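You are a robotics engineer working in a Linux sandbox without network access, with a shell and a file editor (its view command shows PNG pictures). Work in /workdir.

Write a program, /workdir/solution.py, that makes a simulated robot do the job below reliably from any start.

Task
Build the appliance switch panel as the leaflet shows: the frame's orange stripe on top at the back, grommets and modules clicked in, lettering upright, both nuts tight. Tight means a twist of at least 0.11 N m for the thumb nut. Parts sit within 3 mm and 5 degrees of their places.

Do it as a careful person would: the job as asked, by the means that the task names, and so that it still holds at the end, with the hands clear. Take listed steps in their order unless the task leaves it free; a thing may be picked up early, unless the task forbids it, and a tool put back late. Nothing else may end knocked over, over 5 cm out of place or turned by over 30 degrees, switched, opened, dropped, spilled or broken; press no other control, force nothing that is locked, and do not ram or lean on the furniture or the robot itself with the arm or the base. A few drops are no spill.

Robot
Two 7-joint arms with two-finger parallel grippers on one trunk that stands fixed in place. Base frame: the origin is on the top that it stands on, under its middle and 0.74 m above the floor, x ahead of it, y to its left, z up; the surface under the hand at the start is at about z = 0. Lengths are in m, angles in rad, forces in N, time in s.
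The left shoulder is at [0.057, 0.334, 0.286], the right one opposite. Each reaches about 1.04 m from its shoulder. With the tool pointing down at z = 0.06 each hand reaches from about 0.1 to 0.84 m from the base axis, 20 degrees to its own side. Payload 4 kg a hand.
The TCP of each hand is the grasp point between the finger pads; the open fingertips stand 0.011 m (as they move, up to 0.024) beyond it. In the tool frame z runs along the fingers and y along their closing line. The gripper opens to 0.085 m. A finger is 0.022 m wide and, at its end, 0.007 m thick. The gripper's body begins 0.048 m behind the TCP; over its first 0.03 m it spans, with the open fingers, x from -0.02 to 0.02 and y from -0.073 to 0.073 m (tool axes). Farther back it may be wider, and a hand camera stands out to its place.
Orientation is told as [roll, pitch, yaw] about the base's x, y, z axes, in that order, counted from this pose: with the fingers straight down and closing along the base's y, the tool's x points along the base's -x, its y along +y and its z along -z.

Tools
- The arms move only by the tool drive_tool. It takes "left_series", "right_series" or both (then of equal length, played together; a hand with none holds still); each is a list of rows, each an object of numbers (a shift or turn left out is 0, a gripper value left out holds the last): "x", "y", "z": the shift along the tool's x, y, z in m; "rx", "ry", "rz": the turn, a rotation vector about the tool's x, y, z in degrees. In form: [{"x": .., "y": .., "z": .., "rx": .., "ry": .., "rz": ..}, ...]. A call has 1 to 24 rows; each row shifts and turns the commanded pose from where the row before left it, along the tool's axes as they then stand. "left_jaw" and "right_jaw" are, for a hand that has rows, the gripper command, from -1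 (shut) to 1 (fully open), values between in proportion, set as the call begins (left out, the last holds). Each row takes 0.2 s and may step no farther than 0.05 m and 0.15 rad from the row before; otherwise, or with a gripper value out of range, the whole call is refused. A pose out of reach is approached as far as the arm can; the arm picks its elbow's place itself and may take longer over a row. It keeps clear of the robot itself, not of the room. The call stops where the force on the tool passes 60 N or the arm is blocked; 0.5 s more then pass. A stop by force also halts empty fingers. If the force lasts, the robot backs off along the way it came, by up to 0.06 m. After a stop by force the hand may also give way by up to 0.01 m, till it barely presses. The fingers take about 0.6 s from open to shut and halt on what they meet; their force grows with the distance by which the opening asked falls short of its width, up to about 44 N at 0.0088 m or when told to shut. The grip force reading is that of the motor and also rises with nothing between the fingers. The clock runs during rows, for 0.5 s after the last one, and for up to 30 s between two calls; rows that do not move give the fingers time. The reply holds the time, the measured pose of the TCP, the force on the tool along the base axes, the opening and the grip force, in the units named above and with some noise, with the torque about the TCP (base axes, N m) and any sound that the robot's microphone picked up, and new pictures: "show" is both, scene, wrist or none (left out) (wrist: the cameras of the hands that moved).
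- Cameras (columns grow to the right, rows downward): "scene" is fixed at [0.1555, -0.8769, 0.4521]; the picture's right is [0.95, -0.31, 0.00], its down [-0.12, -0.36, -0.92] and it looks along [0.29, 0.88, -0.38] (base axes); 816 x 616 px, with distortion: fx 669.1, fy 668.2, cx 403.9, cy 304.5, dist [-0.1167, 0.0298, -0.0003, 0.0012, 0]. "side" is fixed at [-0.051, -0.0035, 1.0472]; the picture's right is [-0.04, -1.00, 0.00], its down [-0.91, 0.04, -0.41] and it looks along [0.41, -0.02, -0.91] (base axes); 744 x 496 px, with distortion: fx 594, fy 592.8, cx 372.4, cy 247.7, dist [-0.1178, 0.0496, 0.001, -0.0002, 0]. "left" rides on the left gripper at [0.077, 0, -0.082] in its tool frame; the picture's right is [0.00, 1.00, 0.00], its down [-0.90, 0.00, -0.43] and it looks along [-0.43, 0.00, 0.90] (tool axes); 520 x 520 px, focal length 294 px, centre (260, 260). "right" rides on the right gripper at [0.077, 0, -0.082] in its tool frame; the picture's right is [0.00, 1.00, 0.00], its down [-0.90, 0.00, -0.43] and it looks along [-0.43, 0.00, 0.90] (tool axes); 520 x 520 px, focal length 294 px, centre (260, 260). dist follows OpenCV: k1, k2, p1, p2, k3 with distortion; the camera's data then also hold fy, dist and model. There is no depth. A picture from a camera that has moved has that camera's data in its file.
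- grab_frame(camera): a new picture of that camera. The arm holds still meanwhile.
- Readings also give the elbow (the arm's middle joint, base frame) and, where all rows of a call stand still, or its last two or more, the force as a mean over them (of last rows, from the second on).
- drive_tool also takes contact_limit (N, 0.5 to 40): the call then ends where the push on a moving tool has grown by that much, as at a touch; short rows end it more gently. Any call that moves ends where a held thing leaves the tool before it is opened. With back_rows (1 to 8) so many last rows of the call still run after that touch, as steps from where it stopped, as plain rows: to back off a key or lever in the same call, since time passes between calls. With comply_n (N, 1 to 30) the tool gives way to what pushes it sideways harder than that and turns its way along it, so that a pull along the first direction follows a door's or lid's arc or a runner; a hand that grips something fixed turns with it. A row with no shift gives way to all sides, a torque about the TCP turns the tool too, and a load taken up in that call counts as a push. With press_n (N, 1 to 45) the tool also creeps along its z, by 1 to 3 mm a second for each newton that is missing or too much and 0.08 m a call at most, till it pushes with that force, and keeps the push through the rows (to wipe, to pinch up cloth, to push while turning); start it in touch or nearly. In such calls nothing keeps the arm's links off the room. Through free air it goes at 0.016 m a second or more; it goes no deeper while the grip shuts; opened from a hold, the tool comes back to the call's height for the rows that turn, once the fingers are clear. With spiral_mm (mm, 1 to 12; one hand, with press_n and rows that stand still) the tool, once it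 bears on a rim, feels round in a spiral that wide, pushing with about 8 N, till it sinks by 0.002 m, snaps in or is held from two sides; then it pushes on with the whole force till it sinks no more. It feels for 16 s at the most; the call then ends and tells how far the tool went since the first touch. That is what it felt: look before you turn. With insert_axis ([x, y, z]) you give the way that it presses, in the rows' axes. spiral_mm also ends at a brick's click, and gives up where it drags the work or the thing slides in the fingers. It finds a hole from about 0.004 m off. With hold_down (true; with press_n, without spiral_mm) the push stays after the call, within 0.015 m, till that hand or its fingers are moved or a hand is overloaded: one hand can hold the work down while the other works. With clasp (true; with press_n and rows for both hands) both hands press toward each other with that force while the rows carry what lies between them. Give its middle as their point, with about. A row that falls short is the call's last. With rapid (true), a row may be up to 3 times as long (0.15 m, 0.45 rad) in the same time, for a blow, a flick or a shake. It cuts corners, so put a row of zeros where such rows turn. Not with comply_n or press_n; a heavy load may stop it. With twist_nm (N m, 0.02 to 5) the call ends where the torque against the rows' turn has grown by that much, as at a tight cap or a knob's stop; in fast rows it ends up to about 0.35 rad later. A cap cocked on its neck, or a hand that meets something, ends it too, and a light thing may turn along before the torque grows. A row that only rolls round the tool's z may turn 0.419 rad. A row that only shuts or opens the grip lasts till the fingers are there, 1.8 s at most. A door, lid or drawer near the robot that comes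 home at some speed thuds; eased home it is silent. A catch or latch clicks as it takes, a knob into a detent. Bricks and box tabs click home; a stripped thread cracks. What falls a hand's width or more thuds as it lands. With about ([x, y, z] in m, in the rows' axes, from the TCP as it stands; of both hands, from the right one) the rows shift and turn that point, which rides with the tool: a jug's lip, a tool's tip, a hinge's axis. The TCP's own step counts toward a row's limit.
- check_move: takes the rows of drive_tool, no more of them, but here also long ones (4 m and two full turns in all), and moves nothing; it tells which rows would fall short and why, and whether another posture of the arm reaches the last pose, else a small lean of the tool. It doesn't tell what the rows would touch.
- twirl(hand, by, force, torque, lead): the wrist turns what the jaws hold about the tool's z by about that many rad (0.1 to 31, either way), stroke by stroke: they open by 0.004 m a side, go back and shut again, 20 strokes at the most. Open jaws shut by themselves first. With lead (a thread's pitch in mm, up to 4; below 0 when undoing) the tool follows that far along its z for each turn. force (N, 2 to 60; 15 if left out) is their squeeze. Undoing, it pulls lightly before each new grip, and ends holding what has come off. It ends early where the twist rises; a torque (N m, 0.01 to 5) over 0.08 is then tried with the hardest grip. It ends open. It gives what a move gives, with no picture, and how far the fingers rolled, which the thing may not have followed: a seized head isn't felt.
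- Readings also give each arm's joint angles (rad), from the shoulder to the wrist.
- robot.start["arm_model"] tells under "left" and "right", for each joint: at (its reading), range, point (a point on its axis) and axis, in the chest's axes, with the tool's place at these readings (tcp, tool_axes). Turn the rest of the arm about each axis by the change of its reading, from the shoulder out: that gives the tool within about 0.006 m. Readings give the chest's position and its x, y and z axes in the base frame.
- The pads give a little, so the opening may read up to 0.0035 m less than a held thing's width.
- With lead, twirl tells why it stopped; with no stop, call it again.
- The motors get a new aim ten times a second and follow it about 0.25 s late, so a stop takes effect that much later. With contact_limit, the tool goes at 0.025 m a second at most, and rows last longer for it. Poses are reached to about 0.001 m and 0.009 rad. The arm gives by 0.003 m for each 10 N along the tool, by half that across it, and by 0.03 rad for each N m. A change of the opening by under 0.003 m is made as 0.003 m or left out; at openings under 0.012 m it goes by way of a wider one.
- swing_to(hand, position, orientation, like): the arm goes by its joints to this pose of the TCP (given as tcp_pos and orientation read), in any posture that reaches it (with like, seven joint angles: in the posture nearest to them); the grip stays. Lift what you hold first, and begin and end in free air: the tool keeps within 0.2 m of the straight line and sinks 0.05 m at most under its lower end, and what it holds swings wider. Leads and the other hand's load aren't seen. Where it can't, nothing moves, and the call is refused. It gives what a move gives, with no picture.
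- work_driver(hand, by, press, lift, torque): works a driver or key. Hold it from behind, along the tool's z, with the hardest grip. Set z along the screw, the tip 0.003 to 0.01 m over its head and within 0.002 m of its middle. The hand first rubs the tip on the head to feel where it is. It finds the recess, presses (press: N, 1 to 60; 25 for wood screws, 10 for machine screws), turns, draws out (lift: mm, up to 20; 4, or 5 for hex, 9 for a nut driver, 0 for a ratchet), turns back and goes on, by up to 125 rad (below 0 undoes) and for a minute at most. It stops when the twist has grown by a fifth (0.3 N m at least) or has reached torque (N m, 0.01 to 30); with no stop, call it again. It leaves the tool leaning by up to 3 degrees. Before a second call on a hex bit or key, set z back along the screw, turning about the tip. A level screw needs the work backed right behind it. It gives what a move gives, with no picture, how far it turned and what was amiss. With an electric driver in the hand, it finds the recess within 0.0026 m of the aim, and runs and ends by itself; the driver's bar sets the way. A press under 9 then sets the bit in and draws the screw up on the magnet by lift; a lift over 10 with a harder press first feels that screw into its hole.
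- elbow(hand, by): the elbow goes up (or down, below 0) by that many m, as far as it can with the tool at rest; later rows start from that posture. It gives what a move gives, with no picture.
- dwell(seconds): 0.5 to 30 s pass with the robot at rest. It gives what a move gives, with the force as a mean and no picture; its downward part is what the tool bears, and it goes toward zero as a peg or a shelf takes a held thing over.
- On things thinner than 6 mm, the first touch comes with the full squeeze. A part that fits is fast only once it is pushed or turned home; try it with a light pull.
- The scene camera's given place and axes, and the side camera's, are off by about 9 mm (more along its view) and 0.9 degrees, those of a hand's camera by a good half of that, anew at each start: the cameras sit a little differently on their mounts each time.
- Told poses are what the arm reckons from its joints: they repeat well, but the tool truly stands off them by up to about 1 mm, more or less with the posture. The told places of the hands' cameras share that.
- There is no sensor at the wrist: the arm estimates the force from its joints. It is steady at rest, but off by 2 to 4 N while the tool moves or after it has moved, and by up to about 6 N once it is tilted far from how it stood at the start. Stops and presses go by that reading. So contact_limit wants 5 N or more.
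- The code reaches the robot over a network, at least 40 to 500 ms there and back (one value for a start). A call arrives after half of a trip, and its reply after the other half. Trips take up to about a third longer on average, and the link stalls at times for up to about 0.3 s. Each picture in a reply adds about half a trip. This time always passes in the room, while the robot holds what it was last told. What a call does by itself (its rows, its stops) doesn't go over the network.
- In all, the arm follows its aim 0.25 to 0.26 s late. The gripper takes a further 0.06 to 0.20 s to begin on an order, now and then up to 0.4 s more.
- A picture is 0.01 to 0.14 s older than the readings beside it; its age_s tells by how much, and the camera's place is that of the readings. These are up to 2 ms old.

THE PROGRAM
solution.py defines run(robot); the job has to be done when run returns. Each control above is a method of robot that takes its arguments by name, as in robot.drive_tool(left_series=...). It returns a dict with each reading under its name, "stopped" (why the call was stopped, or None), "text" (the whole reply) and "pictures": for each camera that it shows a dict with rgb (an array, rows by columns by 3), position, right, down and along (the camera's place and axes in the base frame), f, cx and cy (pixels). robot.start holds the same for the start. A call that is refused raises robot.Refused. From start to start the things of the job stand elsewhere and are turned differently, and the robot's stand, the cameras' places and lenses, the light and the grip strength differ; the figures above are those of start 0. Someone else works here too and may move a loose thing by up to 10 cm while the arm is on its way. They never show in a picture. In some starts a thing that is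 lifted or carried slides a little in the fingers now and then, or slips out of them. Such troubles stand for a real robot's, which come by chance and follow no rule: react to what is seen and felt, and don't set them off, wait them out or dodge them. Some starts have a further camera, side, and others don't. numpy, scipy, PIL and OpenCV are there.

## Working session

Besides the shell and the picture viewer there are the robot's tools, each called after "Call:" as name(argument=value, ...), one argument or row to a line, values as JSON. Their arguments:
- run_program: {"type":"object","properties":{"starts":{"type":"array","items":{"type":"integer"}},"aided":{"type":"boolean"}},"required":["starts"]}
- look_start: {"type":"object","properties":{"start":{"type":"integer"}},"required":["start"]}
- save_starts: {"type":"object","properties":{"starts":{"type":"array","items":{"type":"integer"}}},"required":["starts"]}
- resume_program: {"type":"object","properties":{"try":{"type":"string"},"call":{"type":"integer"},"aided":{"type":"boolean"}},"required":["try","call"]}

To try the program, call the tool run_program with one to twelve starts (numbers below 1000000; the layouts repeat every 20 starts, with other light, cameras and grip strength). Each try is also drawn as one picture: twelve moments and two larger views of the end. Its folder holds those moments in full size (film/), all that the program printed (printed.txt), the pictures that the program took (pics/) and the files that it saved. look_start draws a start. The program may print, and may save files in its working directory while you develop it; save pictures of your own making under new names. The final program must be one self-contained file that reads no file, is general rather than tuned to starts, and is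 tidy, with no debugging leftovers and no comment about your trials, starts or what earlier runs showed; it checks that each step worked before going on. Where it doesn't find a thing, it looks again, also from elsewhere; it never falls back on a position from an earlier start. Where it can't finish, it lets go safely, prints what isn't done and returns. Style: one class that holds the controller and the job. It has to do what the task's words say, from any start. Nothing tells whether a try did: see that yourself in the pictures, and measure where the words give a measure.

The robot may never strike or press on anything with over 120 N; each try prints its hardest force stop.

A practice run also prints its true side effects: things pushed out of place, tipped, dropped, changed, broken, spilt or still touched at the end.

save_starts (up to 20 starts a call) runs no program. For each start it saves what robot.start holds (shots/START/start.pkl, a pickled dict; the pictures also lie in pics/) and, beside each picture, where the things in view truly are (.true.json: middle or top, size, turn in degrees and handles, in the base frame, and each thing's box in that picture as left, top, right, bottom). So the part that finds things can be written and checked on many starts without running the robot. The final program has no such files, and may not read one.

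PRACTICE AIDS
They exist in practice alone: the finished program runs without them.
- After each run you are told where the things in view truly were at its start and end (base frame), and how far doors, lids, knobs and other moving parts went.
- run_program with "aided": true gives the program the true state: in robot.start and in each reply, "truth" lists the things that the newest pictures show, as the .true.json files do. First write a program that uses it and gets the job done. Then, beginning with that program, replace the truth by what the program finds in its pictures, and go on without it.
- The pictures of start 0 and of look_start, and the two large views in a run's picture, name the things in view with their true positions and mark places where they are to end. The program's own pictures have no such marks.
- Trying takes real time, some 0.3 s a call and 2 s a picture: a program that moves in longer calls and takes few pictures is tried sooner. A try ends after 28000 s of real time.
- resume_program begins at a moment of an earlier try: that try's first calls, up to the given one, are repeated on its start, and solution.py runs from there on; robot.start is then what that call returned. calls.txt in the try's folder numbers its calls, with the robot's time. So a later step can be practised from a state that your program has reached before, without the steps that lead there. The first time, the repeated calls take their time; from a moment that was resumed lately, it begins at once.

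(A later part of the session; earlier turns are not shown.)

```bash
cd /workdir; cat src/2_vision.py src/3_detect.py
```

```text
# ---------------------------------------------------------------- vision

def project(view, points):
    """Pixels and depths of points in a view."""
    local = (points - view.camera[:3, 3]) @ view.camera[:3, :3]
    depth = np.maximum(local[..., 2:], 1)
    return local[..., :2] / depth * view.focal + view.centre, depth[..., 0]


def rays_through(view, pixels):
    """Rays of unit depth through pixels."""
    flat = (pixels - view.centre) / view.focal
    return flat @ view.camera[:3, :2].T + view.camera[:3, 2]


def ground(view, pixels, height):
    """Where the rays through pixels meet a level plane."""
    rays = rays_through(view, pixels)
    return view.camera[:3, 3] + rays * (height - view.camera[2, 3]) / np.minimum(rays[..., 2:], -0.05)


def render(view, model, where, pixels):
    """The depth and the face of a model at each pixel."""
    back = inverse(where)
    return cast(model, moved(back, view.camera[:3, 3]), rays_through(view, pixels) @ back[:3, :3].T)


def pick_from(image, pixels, outside=0):
    """The values of an image at the nearest pixels."""
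    u, v = np.moveaxis(np.rint(pixels).astype(int), -1, 0)
    height, width = image.shape[:2]
    values = image[v.clip(0, height - 1), u.clip(0, width - 1)]
    values[(u < 0) | (v < 0) | (u >= width) | (v >= height)] = outside
    return values


def footprint(view, things, margin=0):
    """The mask of the pixels that some boxes cover."""
    mask = np.zeros(view.rgb.shape[:2], np.uint8)
    for box in things:
        pixels, depth = project(view, box_corners(box))
        if (depth > 1).any():
            hull = cv2.convexHull(np.rint(pixels.clip(-2e4, 2e4)).astype(np.int32))
            cv2.fillConvexPoly(mask, hull, 1)
    return cv2.dilate(mask, np.ones((2 * margin + 1,) * 2, np.uint8)) > 0


def behind(view, things, model, where):
    """The same view, aware of those boxes that may stand in front of a model."""
    lines = [np.linspace(low - 8, high + 8, int((high - low) / 12) + 3) for low, high in model.span]
    points = moved(where, np.stack(np.meshgrid(*lines), 3).reshape(-1, 3))
    return Record(**{**vars(view), 'blockers': things[in_the_way(things, view.camera[:3, 3], points).any(0)]})


def out_of_sight(view, points, pixels):
    return pick_from(view.hidden, pixels, True) | in_the_way(view.blockers, view.camera[:3, 3], points).any(1)


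def visible_edges(view, model, where):
    """Points on the edges of a model that show in a view, with their pixels and the edges' normals there."""
    ends = project(view, moved(where, model.edges))[0]
    along = ends[:, 1] - ends[:, 0]
    length = np.linalg.norm(along, axis=1)
    spacing = np.clip(np.ptp(ends[:, 0], axis=0).max() / 25, 2, 9)
    count = np.clip(np.rint(length / spacing), 1, 60).astype(int) * (length > 0.8)
    count[0] = max(count[0], 1)
    edge = np.repeat(np.arange(len(count)), count)
    share = (np.arange(len(edge)) - np.repeat(np.cumsum(count) - count, count) + 0.5) / count[edge]
    points = model.edges[edge, 0] + (model.edges[edge, 1] - model.edges[edge, 0]) * share[:, None]
    pixels, depth = project(view, moved(where, points))
    normal = (along[edge] / np.maximum(length[edge, None], 1e-6))[:, ::-1] * (1, -1)
    (one, face), (two, other) = (render(view, model, where, pixels + normal * side) for side in (-0.05, 0.05))
    one, two = np.minimum(one, 1e6), np.minimum(two, 1e6)
    crease = (model.normals[face] * model.normals[other]).sum(1) < 0.8
    shows = (np.abs(one - two) > 1.5) | crease | (model.paints[face] != model.paints[other])
    shows &= (np.abs(np.minimum(one, two) - depth) < 0.4) & ~out_of_sight(view, moved(where, points), pixels)
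    return Record(points=points[shows], pixels=pixels[shows], normal=normal[shows])


def match_edges(view, edges, reach):
    """How far along its normal the picture's edge lies from each model edge point, and how clear it is."""
    if not len(edges.pixels):
        return np.zeros(0), np.zeros(0)
    steps = np.arange(-2 * reach - 2, 2 * reach + 2.01, 0.5)
    tangent = edges.normal[:, ::-1] * (1, -1)
    probes = (edges.pixels[:, None, None] + edges.normal[:, None, None] * steps[:, None, None]
              + tangent[:, None, None] * np.array([-1.2, 0, 1.2])[:, None]).astype(np.float32)
    profile = cv2.remap(view.rgb, probes.reshape(len(probes), -1, 2), None, cv2.INTER_LINEAR,
                        borderMode=cv2.BORDER_REPLICATE).reshape(*probes.shape[:3], 3).mean(2)
    slope = np.linalg.norm(gaussian_filter1d(profile, 1.2, axis=1, order=1), axis=2) * 2
    inner = slope[:, 1:-1]
    peaks = inner * ((inner >= slope[:, :-2]) & (inner > slope[:, 2:]))
    best = (np.sqrt(peaks) * np.exp(-steps[1:-1] ** 2 / (2 * reach ** 2))).argmax(1) + 1
    before, peak, after = (slope[np.arange(len(best)), best + k] for k in (-1, 0, 1))
    fine = np.clip((before - after) / np.minimum(before - 2 * peak + after, -1e-6), -1, 1) / 4
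    return steps[best] + fine, np.clip(peak / 12, 0, 1)


def nudged(where, twist):
    """A pose turned about its own origin and shifted, both along the base axes."""
    return pose(where[:3, 3] + twist[3:], turn(twist[:3]) @ where[:3, :3])


def align(views, model, where, freedom, reaches, mount_freedom=None):
    """Fits a model's edges to pictures.

    The rows of freedom are the twists by which the pose may be off, each about as large as is likely.
    With mount_freedom the seat of the views' camera is fitted too, and the views are corrected by it.
    """
    mount_freedom = np.zeros((0, 6)) if mount_freedom is None else mount_freedom
    split = len(freedom)
    total = np.zeros(split + len(mount_freedom))
    for reach in reaches:
        matches = []
        for view in views:
            edges = visible_edges(view, model, where)
            offset, strength = match_edges(view, edges, reach)
            matches.append((edges, edges.pixels + edges.normal * offset[:, None], strength))
        for _ in range(3):
            normal_matrix, gradient = np.eye(len(total)), total.copy()
            for view, (edges, target, strength) in zip(views, matches):
                points = moved(where, edges.points)
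                pixels, depth = project(view, points)
                error = ((pixels - target) * edges.normal).sum(1)
                slant = ((pixels - view.centre) * edges.normal).sum(1)
                pull = np.c_[edges.normal * view.focal, -slant] / depth[:, None]
                push = pull @ view.camera[:3, :3].T
                local = moved(inverse(view.camera), points)
                rows = np.c_[np.c_[np.cross(points - where[:3, 3], push), push] @ freedom.T,
                             -np.c_[np.cross(local, pull), pull] @ mount_freedom.T]
                scale = max(reach / 3, 0.3)
                weight = strength ** 2 / (1 + (error / scale) ** 2) / (3 * scale) ** 2
                normal_matrix += rows.T @ (rows * weight[:, None])
                gradient += rows.T @ (error * weight)
            step = -np.linalg.solve(normal_matrix, gradient)
            total += step
            where = nudged(where, step[:split] @ freedom)
            for view in views:
                view.camera = view.camera @ nudged(np.eye(4), step[split:] @ mount_freedom)
    return where


def edge_support(view, model, where):
    """The share of a model's visible edge points that lie on an edge of the picture."""
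    edges = visible_edges(view, model, where)
    offset, strength = match_edges(view, edges, 1)
    return (strength / (1 + (offset / 0.7) ** 4)).sum() / (len(offset) + 1)


# How each paint looks beside the bench: lightness and its spread, warmth, greenness,
# and the spread along and across its hue.
LOOKS = {
    BENCH: (-0.15, 0.28, 0.0, 0.0, 0.035, 0.014),
    WHITE: (0.0, 0.38, -0.135, -0.027, 0.04, 0.016),
    CAVITY: (-0.5, 0.4, -0.15, -0.027, 0.05, 0.018),
    BLUE: (-0.5, 0.35, -0.95, -0.1, 0.26, 0.05),
    YELLOW: (-0.3, 0.3, 1.2, 0.48, 0.3, 0.05),
    GREEN: (-0.6, 0.35, -0.38, 0.45, 0.16, 0.06),
    BLACK: (-1.15, 0.26, -0.25, -0.04, 0.07, 0.025),
    RED: (-0.65, 0.35, 0.72, -0.39, 0.22, 0.06),
    BROWN: (-0.68, 0.34, 0.28, -0.05, 0.08, 0.028),
    BRASS: (-0.25, 0.35, 0.65, 0.16, 0.17, 0.04),
    SLATE: (-0.55, 0.32, -0.24, -0.04, 0.05, 0.018),
    ORANGE: (-0.1, 0.25, 0.8, 0.03, 0.17, 0.04),
    BOARD: (0.15, 0.25, 0.09, 0.012, 0.035, 0.014),
    STEEL: (0.1, 0.4, -0.19, -0.036, 0.05, 0.018),
    HOLE: (-0.8, 0.25, 0.0, 0.0, 0.12, 0.025),
}

# The ways in which a thing can lie, as its direction that then points down.
FLAT, OVERTURNED = (0, 0, -1), (0, 0, 1)
RESTS = {
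    'grommet': [FLAT, OVERTURNED, (1, 0, 0)],
    'nut': [FLAT, OVERTURNED, (1, 0, 0)],
    'carrier': [FLAT, (1, 0, 0), (0, 1, 0)],
    'module': [FLAT, (1, 0, -0.075), (0, 1, -0.135), OVERTURNED],
    'rocker': [FLAT, (1, 0, -0.075), (-1, 0, -0.075), (0, 1, -0.135), (0, -1, -0.135), (0, 0.13, 1)],
}
# The height and the half sizes of the rectangles by which the large things are found.
OUTLINES = {'box': [(BOARD_TOP, 100, 95), (RIM_TOP, 69, 69)], 'frame': [(21, 69, 69)], 'cover': [(22, 73, 73)]}
KEY_PAINT = {'frame': SLATE, 'cover': BRASS, 'yellow rocker': YELLOW, 'green rocker': GREEN, 'blue rocker': BLUE,
             'black rocker': BLACK, 'fuse module': WHITE, 'brown carrier': BROWN, 'red carrier': RED,
             'grommet': BLACK, 'nut': BRASS}
ROCKERS = ['blue rocker', 'yellow rocker', 'green rocker', 'black rocker']
CARRIERS = ['brown carrier', 'red carrier']
ROUND, HANDED = ('grommet', 'nut'), ROCKERS + ['frame']
LYING = np.diag([0.01, 0.01, 0.2, 5, 5, 0.2])
LOOSE = np.diag([0.1, 0.1, 0.1, 6, 6, 6])


def family(kind):
    return kind.split()[-1]


def facing_leaflet(where):
    """Of the two poses in which the box looks alike, the one with its back away from the robot."""
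    return where if where[0, 1] > 0 else where @ HALF_TURN


def tints(rgb):
    """Lightness, warmth and greenness of each pixel, on a logarithmic scale."""
    red, green, blue = np.moveaxis(np.log(cv2.GaussianBlur(rgb, (0, 0), 0.7) + 12), 2, 0)
    light = (red + green + blue) / 3
    return np.stack([light, red - blue + 0.1 * light, green - (red + blue) / 2], 2)


def likeness(view, paint):
    """How much each pixel looks like a paint, from 0 to 1."""
    if paint not in view.likeness:
        light, light_spread, warmth, green, along, across = LOOKS[paint]
        hue = unit(np.array([warmth, green] if np.hypot(warmth, green) > 0.3 else [1, 0.17]))
        scale = np.array([[1 / light_spread, 0, 0], [0, *hue / along], [0, -hue[1] / across, hue[0] / across]])
        shift = -scale @ (view.bench + (light, warmth, green))
        distance = np.square(cv2.transform(view.tints, np.c_[scale, shift])).sum(2)
        view.likeness[paint] = 1 / (1 + (distance / 9) ** 3)
    return view.likeness[paint]


def evidence(view, paint):
    """What each pixel says for a thing of this paint being there rather than none."""
    return (likeness(view, paint) - 0.4 - 0.3 * likeness(view, BENCH)) * ~view.hidden


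def laid(model, down, angle, at):
    """The pose of a model that lies with one direction down and its middle over a point."""
    down = unit(np.array(down, float))
    axes = turn(angle * Z) @ turn(np.pi * X if down[2] > 0.999 else swing(down, -Z))
    middle = axes @ model.middle
    return pose(at - middle * (1, 1, 0) - Z * (model.corners @ axes[2]).min(), axes)


def patch(view, point, radius, cells):
    """A square grid of pixels round a point, no finer than the picture, and its step."""
    centre, depth = project(view, point)
    half = radius * view.focal / depth * 1.15
    step = max(2 * half / cells, 1)
    line = np.arange(-np.ceil(half / step), np.ceil(half / step) + 1) * step
    return np.stack(np.meshgrid(line, line), 2) + np.rint(centre), step


def seeds(view, kind, height, taken):
    """Points of a level where the picture has about a thing's worth of its paint, the likeliest first."""
    model = SHAPES[kind]
    level = height + model.middle[2]
    size = model.radius * view.focal / (view.camera[2, 3] - level)
    shrink = max(size / 6, 1)
    paint = cv2.resize(likeness(view, KEY_PAINT[kind]) * ~(view.hidden | taken), None, fx=1 / shrink, fy=1 / shrink,
                       interpolation=cv2.INTER_AREA)
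    near, wide = (cv2.GaussianBlur(paint, (0, 0), size / shrink * k, borderType=cv2.BORDER_CONSTANT) for k in (0.4, 1.2))
    peak = near - wide
    v, u = np.nonzero((peak == cv2.dilate(peak, np.ones((9, 9), np.uint8))) & (peak > 0.07))
    order = np.argsort(-peak[v, u])
    return ground(view, (np.c_[u, v][order] + 0.5) * shrink - 0.5, level) * (1, 1, 0) + height * Z


def guesses(view, kind, at, count):
    """The poses near a point in which a thing's paints and edges cover the picture best."""
    model = SHAPES[kind]
    middle = at + model.middle[2] * Z
    pixels, step = patch(view, middle, model.radius, 34)
    slack = int(len(pixels) * 0.4)
    line = np.arange(-(len(pixels) // 2) - slack, len(pixels) // 2 + slack + 1) * step
    centre = pixels[len(pixels) // 2, len(pixels) // 2]
    window = np.stack(np.meshgrid(line, line), 2) + centre
    paints = np.unique(model.paints)
    maps = [pick_from(cv2.blur(evidence(view, paint), (int(step),) * 2), window) for paint in paints]
    colours = pick_from(cv2.blur(view.tints, (int(step),) * 2), window)
    seen = ~pick_from(view.hidden, window, True)
    for axis in (0, 1):
        contrast = np.linalg.norm(np.gradient(colours, axis=axis), axis=2)
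        maps.append(np.float32(np.minimum(contrast / 0.08, 1) - 0.45) * seen * 2.5)
    maps = np.stack(maps, 2)
    found = []
    for down in RESTS[family(kind)]:
        plain = down in (FLAT, OVERTURNED) and family(kind) != 'rocker'
        angles = [0] if plain and kind in ROUND else np.arange(0, 180 if plain else 360, 12)
        tried = []
        for angle in np.radians(angles):
            where = laid(model, down, angle, at)
            face = render(view, model, where, pixels.reshape(-1, 2))[1].reshape(pixels.shape[:2])
            facet = np.where(face < 0, -1, model.facets[face])
            masks = [(model.paints[face] == paint) & (face >= 0) for paint in paints]
            masks += [(np.gradient(facet, axis=axis) != 0) / 2 for axis in (0, 1)]
            worth = cv2.matchTemplate(maps, np.float32(np.stack(masks, 2)), cv2.TM_CCORR)
            _, best, _, corner = cv2.minMaxLoc(worth)
            shift = np.diff(ground(view, centre + np.outer([0, step], np.subtract(corner, slack)), middle[2]), axis=0)
            tried.append((best, pose(shift[0]) @ where))
        found += [guess for k, guess in enumerate(tried)
                  if guess[0] >= max(tried[k - 1][0], tried[(k + 1) % len(tried)][0])]
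    found.sort(key=lambda guess: -guess[0])
    return [where for worth, where in found[:count] if worth > max(0.5 * found[0][0], 0)]


def outline_guesses(view, kind, at, spread):
    """The poses near a point in which the rectangles of a large thing lie best on the picture's edges."""
    cell = 2.5
    line = np.arange(-spread - 110, spread + 110, cell)
    grid = np.stack(np.meshgrid(line, line, 0), 3)[:, :, 0]
    image = view.tints @ np.float32([1, 1, 0])
    image[view.hidden] = np.nan
    best, where = -1, None
    for angle in np.radians(np.arange(0, 180 if kind == 'box' else 90, 2)):
        level, worth = pose(at, turn(angle * Z)), 0
        for height, *half in OUTLINES[kind]:
            pixels = np.float32(project(view, moved(lifted(level, height), grid))[0])
            top = cv2.remap(image, pixels, None, cv2.INTER_LINEAR, borderValue=np.nan)
            for axis, (offset, length) in zip((1, 0), (half, half[::-1])):
                step = np.nan_to_num(np.abs(np.gradient(top, axis=axis))).clip(0, 0.1)
                side = cv2.blur(step, (2, int(2 * length / cell))[::1 if axis else -1])
                worth = worth + sum(np.roll(side, sign * round(offset / cell), axis) for sign in (-1, 1))
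        worth[np.abs(grid).max(2) > spread] = 0
        if worth.max() > best:
            best, where = worth.max(), level @ pose(grid.reshape(-1, 3)[worth.argmax()])
    where = lifted(where, OUTLINES[kind][0][0] - SHAPES[kind].span[2, 1]) if kind != 'box' else where
    return [where @ pose(axes=turn(k * QUARTER * Z)) for k in range(4 if kind == 'frame' else 2)]


def appraise(view, kind, where):
    """How well a thing in a pose explains a view."""
    model = SHAPES[kind]
    middle = moved(where, model.middle)
    grid, step = patch(view, middle, model.radius * 1.2, 80)
    pixels = grid.reshape(-1, 2)
    depths, face = render(view, model, where, pixels)
    depth = project(view, middle)[1]
    points = view.camera[:3, 3] + rays_through(view, pixels) * np.where(face < 0, depth, depths)[:, None]
    seen = ~out_of_sight(view, points, pixels)
    inside = (face >= 0) & seen
    match, leak = np.zeros(len(face)), np.zeros(len(face))
    for paint in np.unique(model.paints[face[inside]]):
        like = pick_from(likeness(view, paint), pixels)
        match[model.paints[face] == paint] = like[model.paints[face] == paint]
        leak = np.maximum(leak, like)
    silhouette = np.uint8(face >= 0).reshape(grid.shape[:2])
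    near, far = (cv2.dilate(silhouette, np.ones((size, size), np.uint8)).ravel() > 0 for size in (3, 9))
    border = far & ~near & seen
    bench = pick_from(likeness(view, BENCH), pixels)
    worth = (match - 0.4 - 0.3 * bench)[inside].sum() * (step * depth / view.focal / model.radius) ** 2
    head = inside & (model.owner[face] >= 2 if family(kind) in ('rocker', 'module') else model.paints[face] != WHITE)
    found = Record(kind=kind, where=where, middle=middle, depth=depth, head=pixels[head], worth=worth,
                   shown=inside.sum() / max((face >= 0).sum(), 1), match=match[inside].sum() / max(inside.sum(), 1),
                   leak=(leak * (1 - bench))[border].sum() / max(border.sum(), 1), edges=edge_support(view, model, where))
    # Only the modules are about as likely to lie as to stand.
    unusual = (1 - where[2, 2]) * (0.06 if kind in ROUND else 0.03 if kind in CARRIERS or where[2, 2] < -0.5 else 0)
    found.score = found.edges + 0.15 * worth - unusual
    merit = found.edges - 0.5 * found.leak + 0.5 * min(found.match - 0.65, 0)
    found.sound = found.match > 0.35 and merit > (0.68 if kind in ROUND else 0.48)
    return found


def refit(view, kind, where):
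    """A thing fitted to the edges near a pose, and appraised."""
    if kind in OUTLINES:
        freedom, reaches = LYING + np.diag([0, 0, 0, 0, 0, 6]) if kind == 'box' else LOOSE, (4, 3, 2, 1.5, 1, 1)
    else:
        size = view.focal / project(view, where[:3, 3])[1]
        freedom, reaches = LYING, (np.clip(2.5 * size, 2.5, 6), 2, 1.5, 1)
    return appraise(view, kind, align([view], SHAPES[kind], where, freedom, reaches))


def candidates(view, kind, at, spread=45):
    """A thing's likely poses over a point, fitted and appraised."""
    tried = outline_guesses(view, kind, at, spread) if kind in OUTLINES else guesses(view, kind, at, 8)
    return [refit(view, kind, where) for where in tried]


def best_of(findings):
    return max(findings, key=lambda found: found.score, default=None)


def dark_headed(view, where):
    """Whether a module's head is darker than its body on the side that faces the camera, however they shine."""
    eye = unit(moved(inverse(where), view.camera[:3, 3]) - 20 * Z)
    axis = np.abs(eye[:2]).argmax()
    points = np.zeros((2, 5, 3))
    points[..., 1 - axis] = np.linspace(-7, 7, 5)
    points[..., axis] = np.sign(eye[axis]) * (11.3, 17.5)[axis]
    points[..., 2] = [[31], [11]]
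    pixels = project(view, moved(where, points))[0]
    head, body = pick_from(view.tints[..., 0], pixels)
    return abs(eye[axis]) > 0.35 and not pick_from(view.hidden, pixels, True).any() and np.median(body - head) > 0.25


def look_alikes(kind):
    """The kinds that differ from a kind by little more than their colour, itself among them."""
    return next((kinds for kinds in (ROCKERS + ['fuse module'], CARRIERS) if kind in kinds), [kind])
```

```bash
cd /workdir; cat src/4_hand.py
```

```text
# ---------------------------------------------------------------- arms and hands

HANDS = ('left', 'right')
DOWN = np.diag([1.0, -1, -1])
UPPER_ARM, FOREARM, WRIST_BACK = 420, 314, 310
NEAREST, FARTHEST = 256, 716
WIDEST = 85
STILL = {'x': 0.0}
MAST = np.vstack([boxes(pose(), [(-47, 47, -47, 47, 0, 55), (-125, 45, -28, 28, 55, 115)]),
                  boxes(pose((-10, 0, 100), turn(-0.24 * Y)), [(-20, 20, -20, 20, 0, 700)])])


def hand_axes(heading, lean=0):
    """A hand that points down with its camera toward a heading, then leans toward the camera's side."""
    return turn(heading * Z) @ turn(lean * Y) @ DOWN


def split_axes(axes):
    """A hand's axes as a tilt (a rotation vector) and a heading."""
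    tilt = swing(-Z, axes[:, 2])
    return tilt, bearing(turn(-tilt) @ axes[:, 0])


def finger_length(gap):
    """How far the fingertips stand beyond the TCP at an opening."""
    return np.sqrt(57.5 ** 2 - (gap / 2 - 5.6) ** 2) - 33


def hand_boxes(where, gap):
    """The room that a hand takes: fingers, linkage, body, camera and wrist."""
    tip, half = finger_length(gap), gap / 2
    spans = []
    for side in (-1, 1):
        spans += [(-11, 11, side * half, side * (half + 7.5), tip - 38, tip),
                  (-8, 8, side * (half + 7), side * (half + 14), tip - 42, tip - 6),
                  (-16, 16, side * half, side * (half + 33), tip - 62, tip - 38)]
    return boxes(where, spans + [(-20, 20, -77, 77, -95, -48), (-42, 42, -42, 42, -330, -98),
                                 (-57, -36, -20, 20, -121, -84), (40, 99, -16, 16, -125, -84),
                                 (30, 83, -52, 52, -175, -138)])


def link_boxes(shoulder, elbow, wrist):
    """The room that the upper arm and the forearm take."""
    return np.vstack([boxes(pose(start, turn(swing(Z, unit(end - start)))),
                            [(-half, half, -half, half, 0, np.linalg.norm(end - start) + half)])
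                      for start, end, half in ((shoulder, elbow, 52), (elbow, wrist, 45))])


def steps_along(start, path):
    """Poses, each within one row of the last, that lead from a pose through others."""
    steps = []
    for goal in path:
        vector = turn_vector(start[:3, :3].T @ goal[:3, :3])
        way = goal[:3, 3] - start[:3, 3]
        count = int(max(np.ceil(np.linalg.norm(way) / 45), np.ceil(np.linalg.norm(vector) / 0.14), 1))
        steps += [pose(start[:3, 3] + way * share, start[:3, :3] @ turn(vector * share))
                  for share in np.arange(1, count + 1) / count]
        start = goal
    return steps


def rows_along(start, steps):
    changes = [inverse(one) @ other for one, other in zip([start] + steps, steps)]
    values = [np.r_[change[:3, 3] / 1000, np.degrees(turn_vector(change[:3, :3]))].tolist() for change in changes]
    return [dict(zip(('x', 'y', 'z', 'rx', 'ry', 'rz'), row)) for row in values]


def arm_of(start, hand):
    """An arm's joints in the base frame, as they stand at the start."""
    model = start['arm_model'][hand]
    chest = pose(1000 * np.array(start['chest position']), np.transpose(start['chest axes']))
    points = moved(chest, 1000 * np.array(model['point']))
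    tool = pose(1000 * np.array(model['tcp']), Rotation.from_matrix(np.transpose(model['tool_axes'])).as_matrix())
    return Record(angles=np.array(model['at']), limits=np.transpose(model['range']), points=points, tool=chest @ tool,
                  axes=np.array([unit(chest[:3, :3] @ axis) for axis in model['axis']]),
                  shoulder=np.r_[points[0, :2], points[1, 2]], side=np.sign(points[0, 1]),
                  roll_sign=np.sign(np.dot(model['axis'][6], model['tool_axes'][2])))


def stance(arm, angles):
    """An arm at some joint angles: its tool's pose, its joints' places, its Jacobian and its room to the limits."""
    chain, points, axes = np.eye(4), [], []
    for point, axis, change in zip(arm.points, arm.axes, angles - arm.angles):
        points.append(moved(chain, point))
        axes.append(chain[:3, :3] @ axis)
        spin = turn(axis * change)
        chain = chain @ pose(point - spin @ point, spin)
    tool, points, axes = chain @ arm.tool, np.array(points), np.array(axes)
    return Record(angles=angles, tool=tool, joints=points[1::2],
                  jacobian=np.c_[np.cross(axes, tool[:3, 3] - points) / 1000, axes].T,
                  spare=min((angles - arm.limits[0]).min(), (arm.limits[1] - angles).min()))


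def tracked(arm, now, goal):
    """The stance after the least motion of the joints that brings the tool to a pose nearby, as the robot does it."""
    for share in (0.5, 1, 1):
        error = np.r_[(goal - now.tool)[:3, 3] / 1000, turn_vector(goal[:3, :3] @ now.tool[:3, :3].T)]
        step = now.jacobian.T @ np.linalg.solve(now.jacobian @ now.jacobian.T + 1e-5 * np.eye(6), error)
        now = stance(arm, now.angles + share * step)
    return now


def elbow_raised(arm, now):
    """The stance with the elbow as high as it goes, or None where it is high already or would twist the upper arm."""
    shoulder, elbow, wrist = now.joints
    aside = abs((elbow - shoulder) @ unit(np.cross(Z, wrist - shoulder)))
    if aside < (35 if abs(now.angles[2]) > 0.9 else 100):
        return None
    best = now
    for _ in range(60):
        free = np.linalg.svd(best.jacobian)[2][-1]
        higher = max((stance(arm, best.angles + step * free) for step in (-0.07, 0.07)), key=lambda s: s.joints[1, 2])
        if higher.spare < 0.03 or higher.joints[1, 2] <= best.joints[1, 2]:
            break
        best = higher
    return tracked(arm, best, now.tool) if abs(best.angles[2]) < abs(now.angles[2]) - 0.2 else None


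# ---------------------------------------------------------------- the panel and its parts

# The panel as the leaflet shows it, step by step: each part's kind and its seat in the panel's axes.
STEPS = ([('grommet', (x, 0, 15)) for x in (-HOLE_X, HOLE_X)] + [('frame', (0, 0, RIM_TOP))]
         + [(kind, (x, ROW_Y, 44)) for kind, x in zip(ROCKERS, SLOT_XS)]
         + [('fuse module', (x, -ROW_Y, 44)) for x in SLOT_XS]
         + [(kind, (x, -ROW_Y, 60.5)) for kind, x in zip(CARRIERS * 2, SLOT_XS)]
         + [('cover', (0, 0, COVER_TOP - 11))] + [('nut', (x, 0, COVER_TOP)) for x in (-STUD_X, STUD_X)])
# The room that the box takes, the slope of the leaflet behind it and the wall behind that, in the panel's axes.
BOX_ROOM = [(-100, 100, -95, 95, 0, BOARD_TOP)] + [span for side in (-1, 1) for span in (
    (side * 67.8, side * 70, -70, 70, 0, RIM_TOP), (-70, 70, side * 67.8, side * 70, 0, RIM_TOP),
    (side * 55, side * 68, -6, 6, RIM_TOP - 3, RIM_TOP), (side * 58, side * 63.2, -2.6, 2.6, RIM_TOP, STUD_TOP))]
SLOPE, LEAFLET_WIDTH = pose((0, 235, 0), turn(-0.61 * X)), 424
WALL = [(-2000, 2000, 425, 600, 0, 2000)]
# Points of the bench to look at for parts, in the panel's axes, and the cells in which its free places are kept.
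LOOKOUTS = [(-370, 120), (-320, -140), (-130, 130), (-90, -190), (90, -190), (130, 130), (320, -140), (350, 120)]
BENCH_GRID = np.stack(np.meshgrid(np.arange(-200, 900, 5.0), np.arange(-750, 750, 5.0), 0, indexing='ij'), 3)[:, :, 0]

# The grip in which a part is fitted: the width between the pads, and the fingertips' height on the part.
SEAT_GRIPS = {'grommet': (26, 7), 'frame': (55, 1), 'rocker': (34, 25.5), 'module': (34, 25.5),
              'carrier': (24, 21), 'cover': (26, 6.5), 'nut': (15.5, 7)}
# The grips in which a part is stood up or shifted: its widths along x, y and z, and the height of its waist.
WAISTS = {'grommet': (26, 26, 18, 11), 'rocker': (25, 42, 40, 22), 'module': (25, 42, 35.3, 22),
          'carrier': (12, 24, 31, 18), 'nut': (15.5, 15.5, 17.6, 11)}
# The height of a part's bottom at which it meets the rim of its seat, and the force that drives it home.
ENTRIES = {'grommet': (FLOOR_TOP, 45), 'frame': (STUD_TOP, 10), 'rocker': (FRAME_TOP, 45), 'module': (FRAME_TOP, 45),
           'carrier': (79.3, 22), 'nut': (STUD_TOP, 5)}
PLAY, CARRIER_TOP = 9, 91.5
# The height of the fingertips while they turn a nut, just clear of the modules, and the twist that it gets, in N m.
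NUT_GRIP, NUT_TORQUE = 83, 0.2


def seat_grips(kind):
    """The hand's poses on a part, in the part's axes, in which it can be fitted, each with its width and cost."""
    width, tip = SEAT_GRIPS[family(kind)]
    for heading in (-QUARTER, QUARTER) if kind == 'frame' else (0, np.pi):
        for row in (-ROW_Y, ROW_Y) if kind == 'frame' else (0,):
            for lean in (0, -0.14, 0.14, -0.3, 0.3) if kind in OUTLINES else (0,):
                axes = hand_axes(heading, lean)
                at = np.array([0, row, tip + 7 * abs(lean)]) - axes[:, 2] * finger_length(width)
                yield pose(at, axes), width, 14 * abs(lean)


def waist_grips(kind, where):
    """The hand's poses on a part, in the part's axes, in which it can be taken up from how it lies."""
    model, (*widths, height) = SHAPES[kind], WAISTS[family(kind)]
    floor = moved(where, model.corners)[:, 2].min()
    for axis, width, middle, cost in zip(where[:3, :3].T, widths, (height, height, widths[2] / 2), (0, 0, 3)):
        if abs(axis[2]) > 0.4:
            continue
        waist, across = moved(where, middle * Z), unit(np.cross(axis, Z))
        level = turn(swing(unit(axis * (1, 1, 0)), axis))
        shifts = [0 * Z] + [model.radius / 4 * way for way in (across, -across, Z)]
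        choices = [(lean, shift) for lean in (0, -0.35, 0.35, 0.52, -0.7, -1.0) for shift in shifts[:1 if lean else 4]]
        for heading in bearing(axis) + np.array([-QUARTER, QUARTER]):
            for lean, shift in choices:
                axes = level @ hand_axes(heading, lean)
                depth = min((waist[2] - floor - 2.5 - 11 * abs(np.sin(lean))) / np.cos(lean), 7)
                at = waist + shift - axes[:, 2] * (finger_length(width) - depth)
                yield inverse(where) @ pose(at, axes), width, cost + abs(lean) + max(3 - depth, 0) / 2 + 2 * shift.any()


def can_rest(kind, down, grip, width):
    """Whether a hand can set a part down on the bench with one of its directions down."""
    tool = laid(SHAPES[kind], down, 0, np.zeros(3)) @ grip
    return tool[2, 2] < -0.36 and lowest(hand_boxes(tool, width)) > 0.3


def pad_freedom(tool, where, gap):
    """The twists by which a part is likely to be off between the pads."""
    lever = where[:3, 3] - moved(tool, (finger_length(gap) - 5) * Z)
    turns = tool[:3, :3].T * np.array([[0.009], [0.015], [0.008]])
    shifts = tool[:3, :3].T * np.array([[1], [0.4], [0.4]])
    return np.vstack([np.c_[turns, np.cross(turns, lever)], np.c_[0 * shifts, shifts]])
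```

```bash
cd /workdir; cat src/5_motion.py src/6_look.py
```

```text
class Setback(Exception):
    """A step went wrong and may be tried again."""


class PanelBuilder:
    """Holds the controller of both arms, what is known of the bench, and the job."""

    def __init__(self, robot):
        self.robot, self.reading, self.heard = robot, robot.start, ''
        self.arms = {hand: arm_of(robot.start, hand) for hand in HANDS}
        self.told_mount = {hand: inverse(self.tool(hand)) @ self.told_camera(robot.start['pictures'][hand])
                           for hand in HANDS}
        self.mount, self.panel, self.bench_tint = dict(self.told_mount), {}, {}
        self.fixtures = np.vstack([MAST] + [boxes(pose(arm.shoulder), [(-48, 48, -48, 48, -arm.shoulder[2], 50)])
                                            for arm in self.arms.values()])
        self.wall, self.leaflet = boxes(pose(), []), boxes(pose(), [])
        self.free = np.zeros(BENCH_GRID.shape[:2], bool)
        self.parts, self.fitted, self.held, self.lost = [], [], None, None
        self.rests, self.refused, self.parked = [], [], set()

    # ------------------------------------------------------------ readings

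    def tool(self, hand):
        axes = Rotation.from_euler('xyz', self.reading[hand + '_orientation']).as_matrix() @ np.diag([-1, 1, -1])
        return pose(1000 * np.array(self.reading[hand + '_tcp_pos']), axes)

    def gap(self, hand):
        return 1000 * self.reading[hand + '_gripper_width']

    def stance(self, hand):
        return stance(self.arms[hand], np.array(self.reading[hand + '_joint angles']))

    def roll(self, hand):
        return self.arms[hand].roll_sign * self.reading[hand + '_joint angles'][6]

    @staticmethod
    def told_camera(picture):
        axes = np.stack([picture['right'], picture['down'], picture['along']], 1)
        return pose(1000 * np.array(picture['position']), Rotation.from_matrix(axes).as_matrix())

    def note(self, reply):
        """Keeps the readings and sounds of a reply, and gives why its call was stopped."""
        self.reading = reply
        self.heard += str(reply.get('heard') or '')
        return reply['stopped']

    # ------------------------------------------------------------ room and reach

    def obstacles(self, but=None):
        """All that stands on the bench."""
        known = [self.room_of(part) for part in self.parts + self.fitted if part is not but]
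        return np.vstack([self.fixtures, self.leaflet] + known)

    @staticmethod
    def room_of(part):
        return boxes(part.where, SHAPES[part.kind].span)

    def load(self, tool):
        """The room that the held part takes with the hand in a pose."""
        return boxes(tool @ inverse(self.held.grip), SHAPES[self.held.kind].pieces) if self.held else boxes(tool, [])

    def body(self, tool, gap):
        return np.vstack([hand_boxes(tool, gap), self.load(tool)])

    def links_clear(self, joints):
        return clearance(link_boxes(*joints), np.vstack([MAST, self.wall, self.leaflet])) > 8

    def posture(self, hand, where):
        """An arm with its elbow up and its hand in a pose: its joints, their reach, and the wrist's bend and roll."""
        shoulder, wrist = self.arms[hand].shoulder, where[:3, 3] - WRIST_BACK * where[:3, 2]
        reach = np.linalg.norm(wrist - shoulder)
        ahead = (wrist - shoulder) / reach
        along = min(max((UPPER_ARM ** 2 - FOREARM ** 2 + reach ** 2) / (2 * reach), -UPPER_ARM), UPPER_ARM)
        elbow = shoulder + along * ahead + np.sqrt(UPPER_ARM ** 2 - along ** 2) * unit(Z - ahead * ahead[2])
        forearm = unit(wrist - elbow) @ where[:3, :3]
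        return Record(joints=(shoulder, elbow, wrist), reach=reach, bend=np.arccos(forearm[2]),
                      roll=np.arctan2(-forearm[1], forearm[0]))

    def strain(self, hand, where):
        """How awkward a pose is for an arm: 0 at ease, inf out of reach."""
        arm = self.posture(hand, where)
        if not (NEAREST <= arm.reach <= FARTHEST and arm.bend < 1.95):
            return np.inf
        if any(one == hand and (np.array(apart(where, failed)) < (30, 0.3)).all() for one, failed in self.refused):
            return 40
        return (max(290 - arm.reach, arm.reach - 640, 0) / 40 + max(0.45 - arm.bend, arm.bend - 1.75, 0) * 6
                + max(abs(arm.roll) - 2.6, 0) * 4)

    # ------------------------------------------------------------ routes

    def glide(self, hand, start, goal, laps):
        """Poses along the line between two others, bent round the shoulder, with some extra laps of heading."""
        (tilt, heading), (last_tilt, last_heading) = split_axes(start[:3, :3]), split_axes(goal[:3, :3])
        sweep = wrapped(last_heading - heading) + 2 * np.pi * laps
        way = goal[:3, 3] - start[:3, 3]
        count = int(max(np.linalg.norm(way) / 44, np.hypot(sweep, np.linalg.norm(last_tilt - tilt)) / 0.135)) + 1
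        path = []
        for share in np.arange(1, count) / count:
            axes = turn(tilt + share * (last_tilt - tilt)) @ hand_axes(heading + share * sweep)
            at = start[:3, 3] + share * way
            line = at - WRIST_BACK * axes[:, 2] - self.arms[hand].shoulder
            level = np.hypot(*line[:2])
            bounds = np.sqrt(np.maximum(np.square([NEAREST + 20, FARTHEST]) - line[2] ** 2, 150 ** 2))
            path.append(pose(at + (np.clip(level, *bounds) / level - 1) * line * (1, 1, 0), axes))
        return path + [goal]

    def paths(self, hand, goal, gap):
        """Yields free ways for a hand up, across and down to a pose: straight ones first, then detours."""
        start, shoulder = self.tool(hand), self.arms[hand].shoulder
        room = np.vstack([self.obstacles(), self.wall])

        def raised(where, height):
            return lifted(where, max(height - lowest(self.body(where, gap)), 0))

        def across(via, laps, height):
            path = [raised(start, height)]
            if via is not None:
                path += self.glide(hand, path[0], raised(via, height), 0)
            return path + self.glide(hand, path[-1], raised(goal, height), laps)

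        def last_roll(path):
            return np.unwrap([self.roll(hand)] + [self.posture(hand, where).roll for where in path])[-1]

        relative = split_axes(start[:3, :3])[1] - bearing(start[:3, 3] - shoulder)
        vias = [pose((shoulder + turn(angle * Z) @ (radius * X)) * (1, 1, 0) + 150 * Z, hand_axes(angle + relative))
                for angle in np.radians(range(-100, 101, 40)) for radius in (230, 400)]
        vias.sort(key=lambda via: apart(start, via)[0] + apart(via, goal)[0])
        for via in [None] + vias[:7]:
            rolls = {laps: abs(last_roll(across(via, laps, 108))) for laps in (0, -1, 1)}
            for laps in sorted((laps for laps in rolls if rolls[laps] < 3.6), key=rolls.get):
                for height in (58, 108, 160, 220, 285):
                    path = across(via, laps, height)
                    bodies = (self.body(where, gap) for where in path[1:-1])
                    if all(lowest(body) > 25 and clearance(body, room) > 12 for body in bodies):
                        yield path + [goal]
                        break

    def rehearse(self, hand, path):
        """Follows a path with the arm's model. Gives its legs, between which the elbow is raised, or None."""
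        arm, now, legs = self.arms[hand], self.stance(hand), [[]]
        spare, clear = min(now.spare - 0.01, 0.02), self.links_clear(now.joints)
        for where in steps_along(self.tool(hand), path):
            higher = len(legs[-1]) > 1 and elbow_raised(arm, now)
            if higher:
                now = higher
                legs.append([])
            before, now = now, tracked(arm, now, where)
            if now.spare < spare or np.abs(now.angles - before.angles).max() > 1.1 or apart(now.tool, where)[0] > 3:
                return None
            if clear > (clear := self.links_clear(now.joints)):
                return None
            legs[-1].append(where)
        return legs if clear and now.spare > 0.02 else None

    def reaches(self, hand, path):
        """Asks the robot whether a hand can follow a path from where it is."""
        start = self.tool(hand)
        steps = steps_along(start, path)
        rows = rows_along(start, steps[::-1][::len(steps) // 24 + 1][::-1])
        try:
            return 'fall short' not in self.robot.check_move(**{hand + '_series': rows})['text']
        except self.robot.Refused:
            return True

    # ------------------------------------------------------------ moves

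    def play(self, hand, rows, gap=None, **options):
        """Plays rows, in as many calls as they need, and gives why they were stopped."""
        if gap is not None:
            options[hand + '_jaw'] = float(np.clip(2 * gap / WIDEST - 1, -1, 1))
        for first in range(0, len(rows), 24):
            stopped = self.note(self.robot.drive_tool(**options, **{hand + '_series': rows[first:first + 24]}))
            self.check_load()
            if stopped:
                break
        return self.reading['stopped']

    def rows_to(self, hand, path):
        return rows_along(self.tool(hand), steps_along(self.tool(hand), path))

    def follow(self, hand, path, gap=None, **options):
        return self.play(hand, self.rows_to(hand, path), gap, **options)

    def rise(self, hand, height):
        self.follow(hand, [lifted(self.tool(hand), height)])

    def settle(self, hand, goal, tolerance=0.4):
        """Corrects the hand's pose until it reads as a goal nearby."""
        for _ in range(3):
            distance, angle = apart(self.tool(hand), goal)
            if distance < tolerance and angle < 0.02 * tolerance:
                break
            self.play(hand, self.rows_to(hand, [goal]) + [STILL])

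    def set_gap(self, hand, gap):
        self.play(hand, [STILL] * 3, gap)

    def raise_elbow(self, hand):
        self.note(self.robot.elbow(hand=hand, by=0.3))

    def travel(self, hand, goal, gap=None):
        """Takes a hand through free air to a pose, with the other one out of the way. Tells whether it got there."""
        self.park(HANDS[hand == 'left'])
        self.parked.discard(hand)
        arrived = self.cross(hand, goal, gap) or self.untwist(hand) and self.cross(hand, goal, gap)
        if not arrived:
            self.refused.append((hand, goal))
        return arrived

    def cross(self, hand, goal, gap=None):
        """Takes a hand to a pose by the first route that works, and plans anew where a later leg of it does not."""
        for _ in range(3):
            if elbow_raised(self.arms[hand], self.stance(hand)):
                self.raise_elbow(hand)
            routes = (self.rehearse(hand, path) for path in self.paths(hand, goal, max(self.gap(hand), gap or 0)))
            legs = next((legs for legs in routes if legs and self.reaches(hand, legs[0])), None)
            if not legs or self.follow(hand, legs[0], gap):
                return False
            for leg in legs[1:]:
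                self.raise_elbow(hand)
                if not self.reaches(hand, leg):
                    break
                if self.follow(hand, leg):
                    return False
            distance, angle = apart(self.tool(hand), goal)
            if distance < 12 and angle < 0.06:
                return True
        return False

    def parking_place(self, hand):
        arm = self.arms[hand]
        places = [pose(arm.shoulder + (40, 210 * arm.side, 330), hand_axes(heading)) for heading in (0, np.pi)]
        return min(places, key=lambda where: abs(self.posture(hand, where).roll - self.roll(hand)))

    def park(self, hand):
        if hand not in self.parked:
            self.cross(hand, self.parking_place(hand))
            self.parked.add(hand)

    def untwist(self, hand):
        """Brings an arm whose upper arm or wrist has turned over back to its plain posture, beside its shoulder."""
        arm, angles = self.arms[hand], self.stance(hand).angles
        if max(abs(angles[2]), abs(angles[4])) < 1.6 and angles[5] > 0:
            return False
        self.cross(hand, self.parking_place(hand))
        goal, now = self.parking_place(hand), self.stance(hand)
        wanted = self.posture(hand, goal)
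        heading = bearing(goal[:3, 3] - arm.shoulder) * arm.axes[0, 2]
        plain = stance(arm, np.array([heading, -0.2, 0, 2, 0, wanted.bend, wanted.roll * arm.roll_sign]))
        plain = tracked(arm, tracked(arm, plain, goal), goal)
        room = np.vstack([self.obstacles(), self.wall])
        for share in np.linspace(0.05, 1, 20):
            between = stance(arm, now.angles + share * (plain.angles - now.angles))
            body = self.body(between.tool, self.gap(hand))
            if lowest(body) < 30 or clearance(body, room) < 20 or not self.links_clear(between.joints):
                return False
        orientation = Rotation.from_matrix(goal[:3, :3] @ np.diag([-1, 1, -1])).as_euler('xyz')
        try:
            return not self.note(self.robot.swing_to(hand=hand, position=(goal[:3, 3] / 1000).tolist(),
                                                     orientation=orientation.tolist(), like=plain.angles.tolist()))
        except self.robot.Refused:
            return False

    def check_load(self):
        part = self.held
        if part and (self.gap(part.hand) < part.width - 6 or 'left the tool' in (self.reading['stopped'] or '')):
            self.held, self.lost = None, Record(kind=part.kind, at=self.tool(part.hand)[:3, 3], fell=True)
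            raise Setback(f'the {part.kind} slipped out of the fingers')

    # ------------------------------------------------------------ looking

    def photo(self, hand):
        """A view from a hand's camera, with the hand at rest."""
        self.play(hand, [STILL], show='wrist')
        picture = self.reading['pictures'][hand]
        axes = self.told_camera(picture)[:3, :3] @ self.told_mount[hand][:3, :3].T
        return self.develop(hand, picture['rgb'], picture['f'], pose(self.tool(hand)[:3, 3], axes), self.gap(hand))

    def develop(self, hand, rgb, focal, tool, gap):
        """Makes a view of a picture: what the fingers hide in it, and its colours beside the bench's."""
        view = Record(hand=hand, rgb=np.float32(rgb), focal=focal, centre=(np.array(rgb.shape[1::-1]) - 1) / 2,
                      tool=tool, camera=tool @ self.mount[hand], likeness={}, blockers=np.zeros((0, 5, 3)))
        view.hidden = footprint(view, hand_boxes(tool, gap)[:7], 3 if hand in self.panel else 25)
        view.tints = tints(view.rgb)
        pixels, depth = project(view, BENCH_GRID[60:156:2, 45:255:2].reshape(-1, 3))
        covered = view.hidden | footprint(view, np.vstack([self.obstacles(), self.load(tool)]), 4)
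        sample = pick_from(view.tints, pixels[(depth > 1) & ~pick_from(covered, pixels, True)])
        if len(sample) > 150:
            self.bench_tint[hand] = np.median(sample, 0)
        view.bench = self.bench_tint.setdefault(hand, np.median(view.tints, (0, 1)))
        return view

    def viewpoint(self, hand, target, distance, heading, lean):
        """The hand's pose that puts a point in the part of the picture that is clear of the fingers."""
        axes = hand_axes(heading, lean)
        return pose(target - axes @ moved(self.mount[hand], distance * unit(np.array([0, -0.2, 1]))), axes)

    def look(self, hand, target, distance, headings, leans=(-0.23, -0.5, 0.1, -0.8)):
        """A view of a point from the best of some headings and leans, or None where none can be reached."""
        room, here = np.vstack([self.obstacles(), self.wall]), self.tool(hand)
        choices = []
        for rank, lean in enumerate(leans):
            for heading in headings:
                where = self.viewpoint(hand, target, distance, heading, lean)
                choices.append((self.strain(hand, where) + 1.5 * rank + 0.2 * apart(here, where)[1], where))
        choices.sort(key=lambda choice: choice[0])
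        fitting = [where for cost, where in choices if cost < 40 and self.links_clear(self.posture(hand, where).joints)
                   and min(clearance(hand_boxes(where, WIDEST), room), lowest(hand_boxes(where, WIDEST))) > 20]
        for where in fitting[:3]:
            if self.travel(hand, where, WIDEST):
                return self.photo(hand)
        return None

    def find_box(self):
        """Finds the box from high above, and gives its pose with y toward the leaflet."""
        for hand, x, y in (('right', 340, 0), ('right', 300, -150), ('left', 300, 150), ('right', 450, -100)):
            target = np.array([x, y, 0.0])
            view = self.look(hand, target, 440, (QUARTER, -QUARTER, np.pi))
            best = view and max(candidates(view, 'box', target, spread=220), key=lambda found: found.edges)
            if best and best.edges > 0.55 and best.match > 0.5 and best.shown > 0.7:
                return facing_leaflet(levelled(best.where))
        raise RuntimeError('the box was not found')

    def calibrate(self, hand, panel, shift):
        """Views the box from all round, and fits its pose together with the seat of the hand's camera."""
        outward, side = bearing(panel[:3, 3] - self.arms[hand].shoulder), self.arms[hand].side
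        views = []
        for offset, lean, distance in ((2.0, -0.23, 330), (1.0, 0.25, 260), (0, -0.5, 240), (-1.1, 0, 230), (-2.2, 0.2, 270)):
            headings = outward - side * offset + shift + np.array([0, 0.4, -0.4])
            views.append(self.look(hand, panel[:3, 3] + 25 * Z, distance, headings, (lean, lean / 2, -0.23)))
        views = [view for view in views if view]
        if not self.fit_mount(hand, views, panel):
            return []
        return [self.develop(hand, view.rgb, view.focal, view.tool, WIDEST) for view in views]

    def fit_mount(self, hand, views, panel):
        model = SHAPES['box']
        if len(views) < 3:
            return False
        found = [[box for height in (-8, 0, 8) for box in candidates(view, 'box', panel[:3, 3] + height * Z, spread=35)]
                 for view in views]

        def best_along(axis):
            return [max(some, key=lambda box: box.edges * (abs(box.where[:3, 0] @ axis) > 0.95)) for some in found]

        best = max(map(best_along, panel[:3, :2].T), key=lambda some: sum(box.edges for box in some))
        panel = facing_leaflet(levelled(max(best, key=lambda box: box.edges).where))
        sightings = [(view, project(view, moved(facing_leaflet(box.where), model.corners))[0])
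                     for view, box in zip(views, best) if box.edges > 0.5 and abs(box.where[:3, 0] @ panel[:3, 0]) > 0.95]
        if len(sightings) < 3:
            return False
        scales = np.array([[0.002, 0.002, 0.05, 10, 10, 0.4], [0.015, 0.015, 0.015, 6, 6, 8]])

        def misfit(twists):
            corners = moved(nudged(panel, twists[:6] * scales[0]), model.corners)
            errors = [twists]
            for view, pixels in sightings:
                view.camera = view.tool @ self.mount[hand] @ nudged(np.eye(4), twists[6:] * scales[1])
                errors.append((project(view, corners)[0] - pixels).ravel() / 8)
            return np.concatenate(errors)

        twists = least_squares(misfit, np.zeros(12)).x
        misfit(twists)
        views = [view for view, _ in sightings]
        panel = align(views, model, nudged(panel, twists[:6] * scales[0]), np.diag(scales[0]),
                      (3, 2, 1.5, 1, 1), np.diag(scales[1]))
        if np.median([edge_support(view, model, panel) for view in views]) < 0.55:
            return False
        self.panel[hand], self.mount[hand] = panel, inverse(views[0].tool) @ views[0].camera
        return True
```

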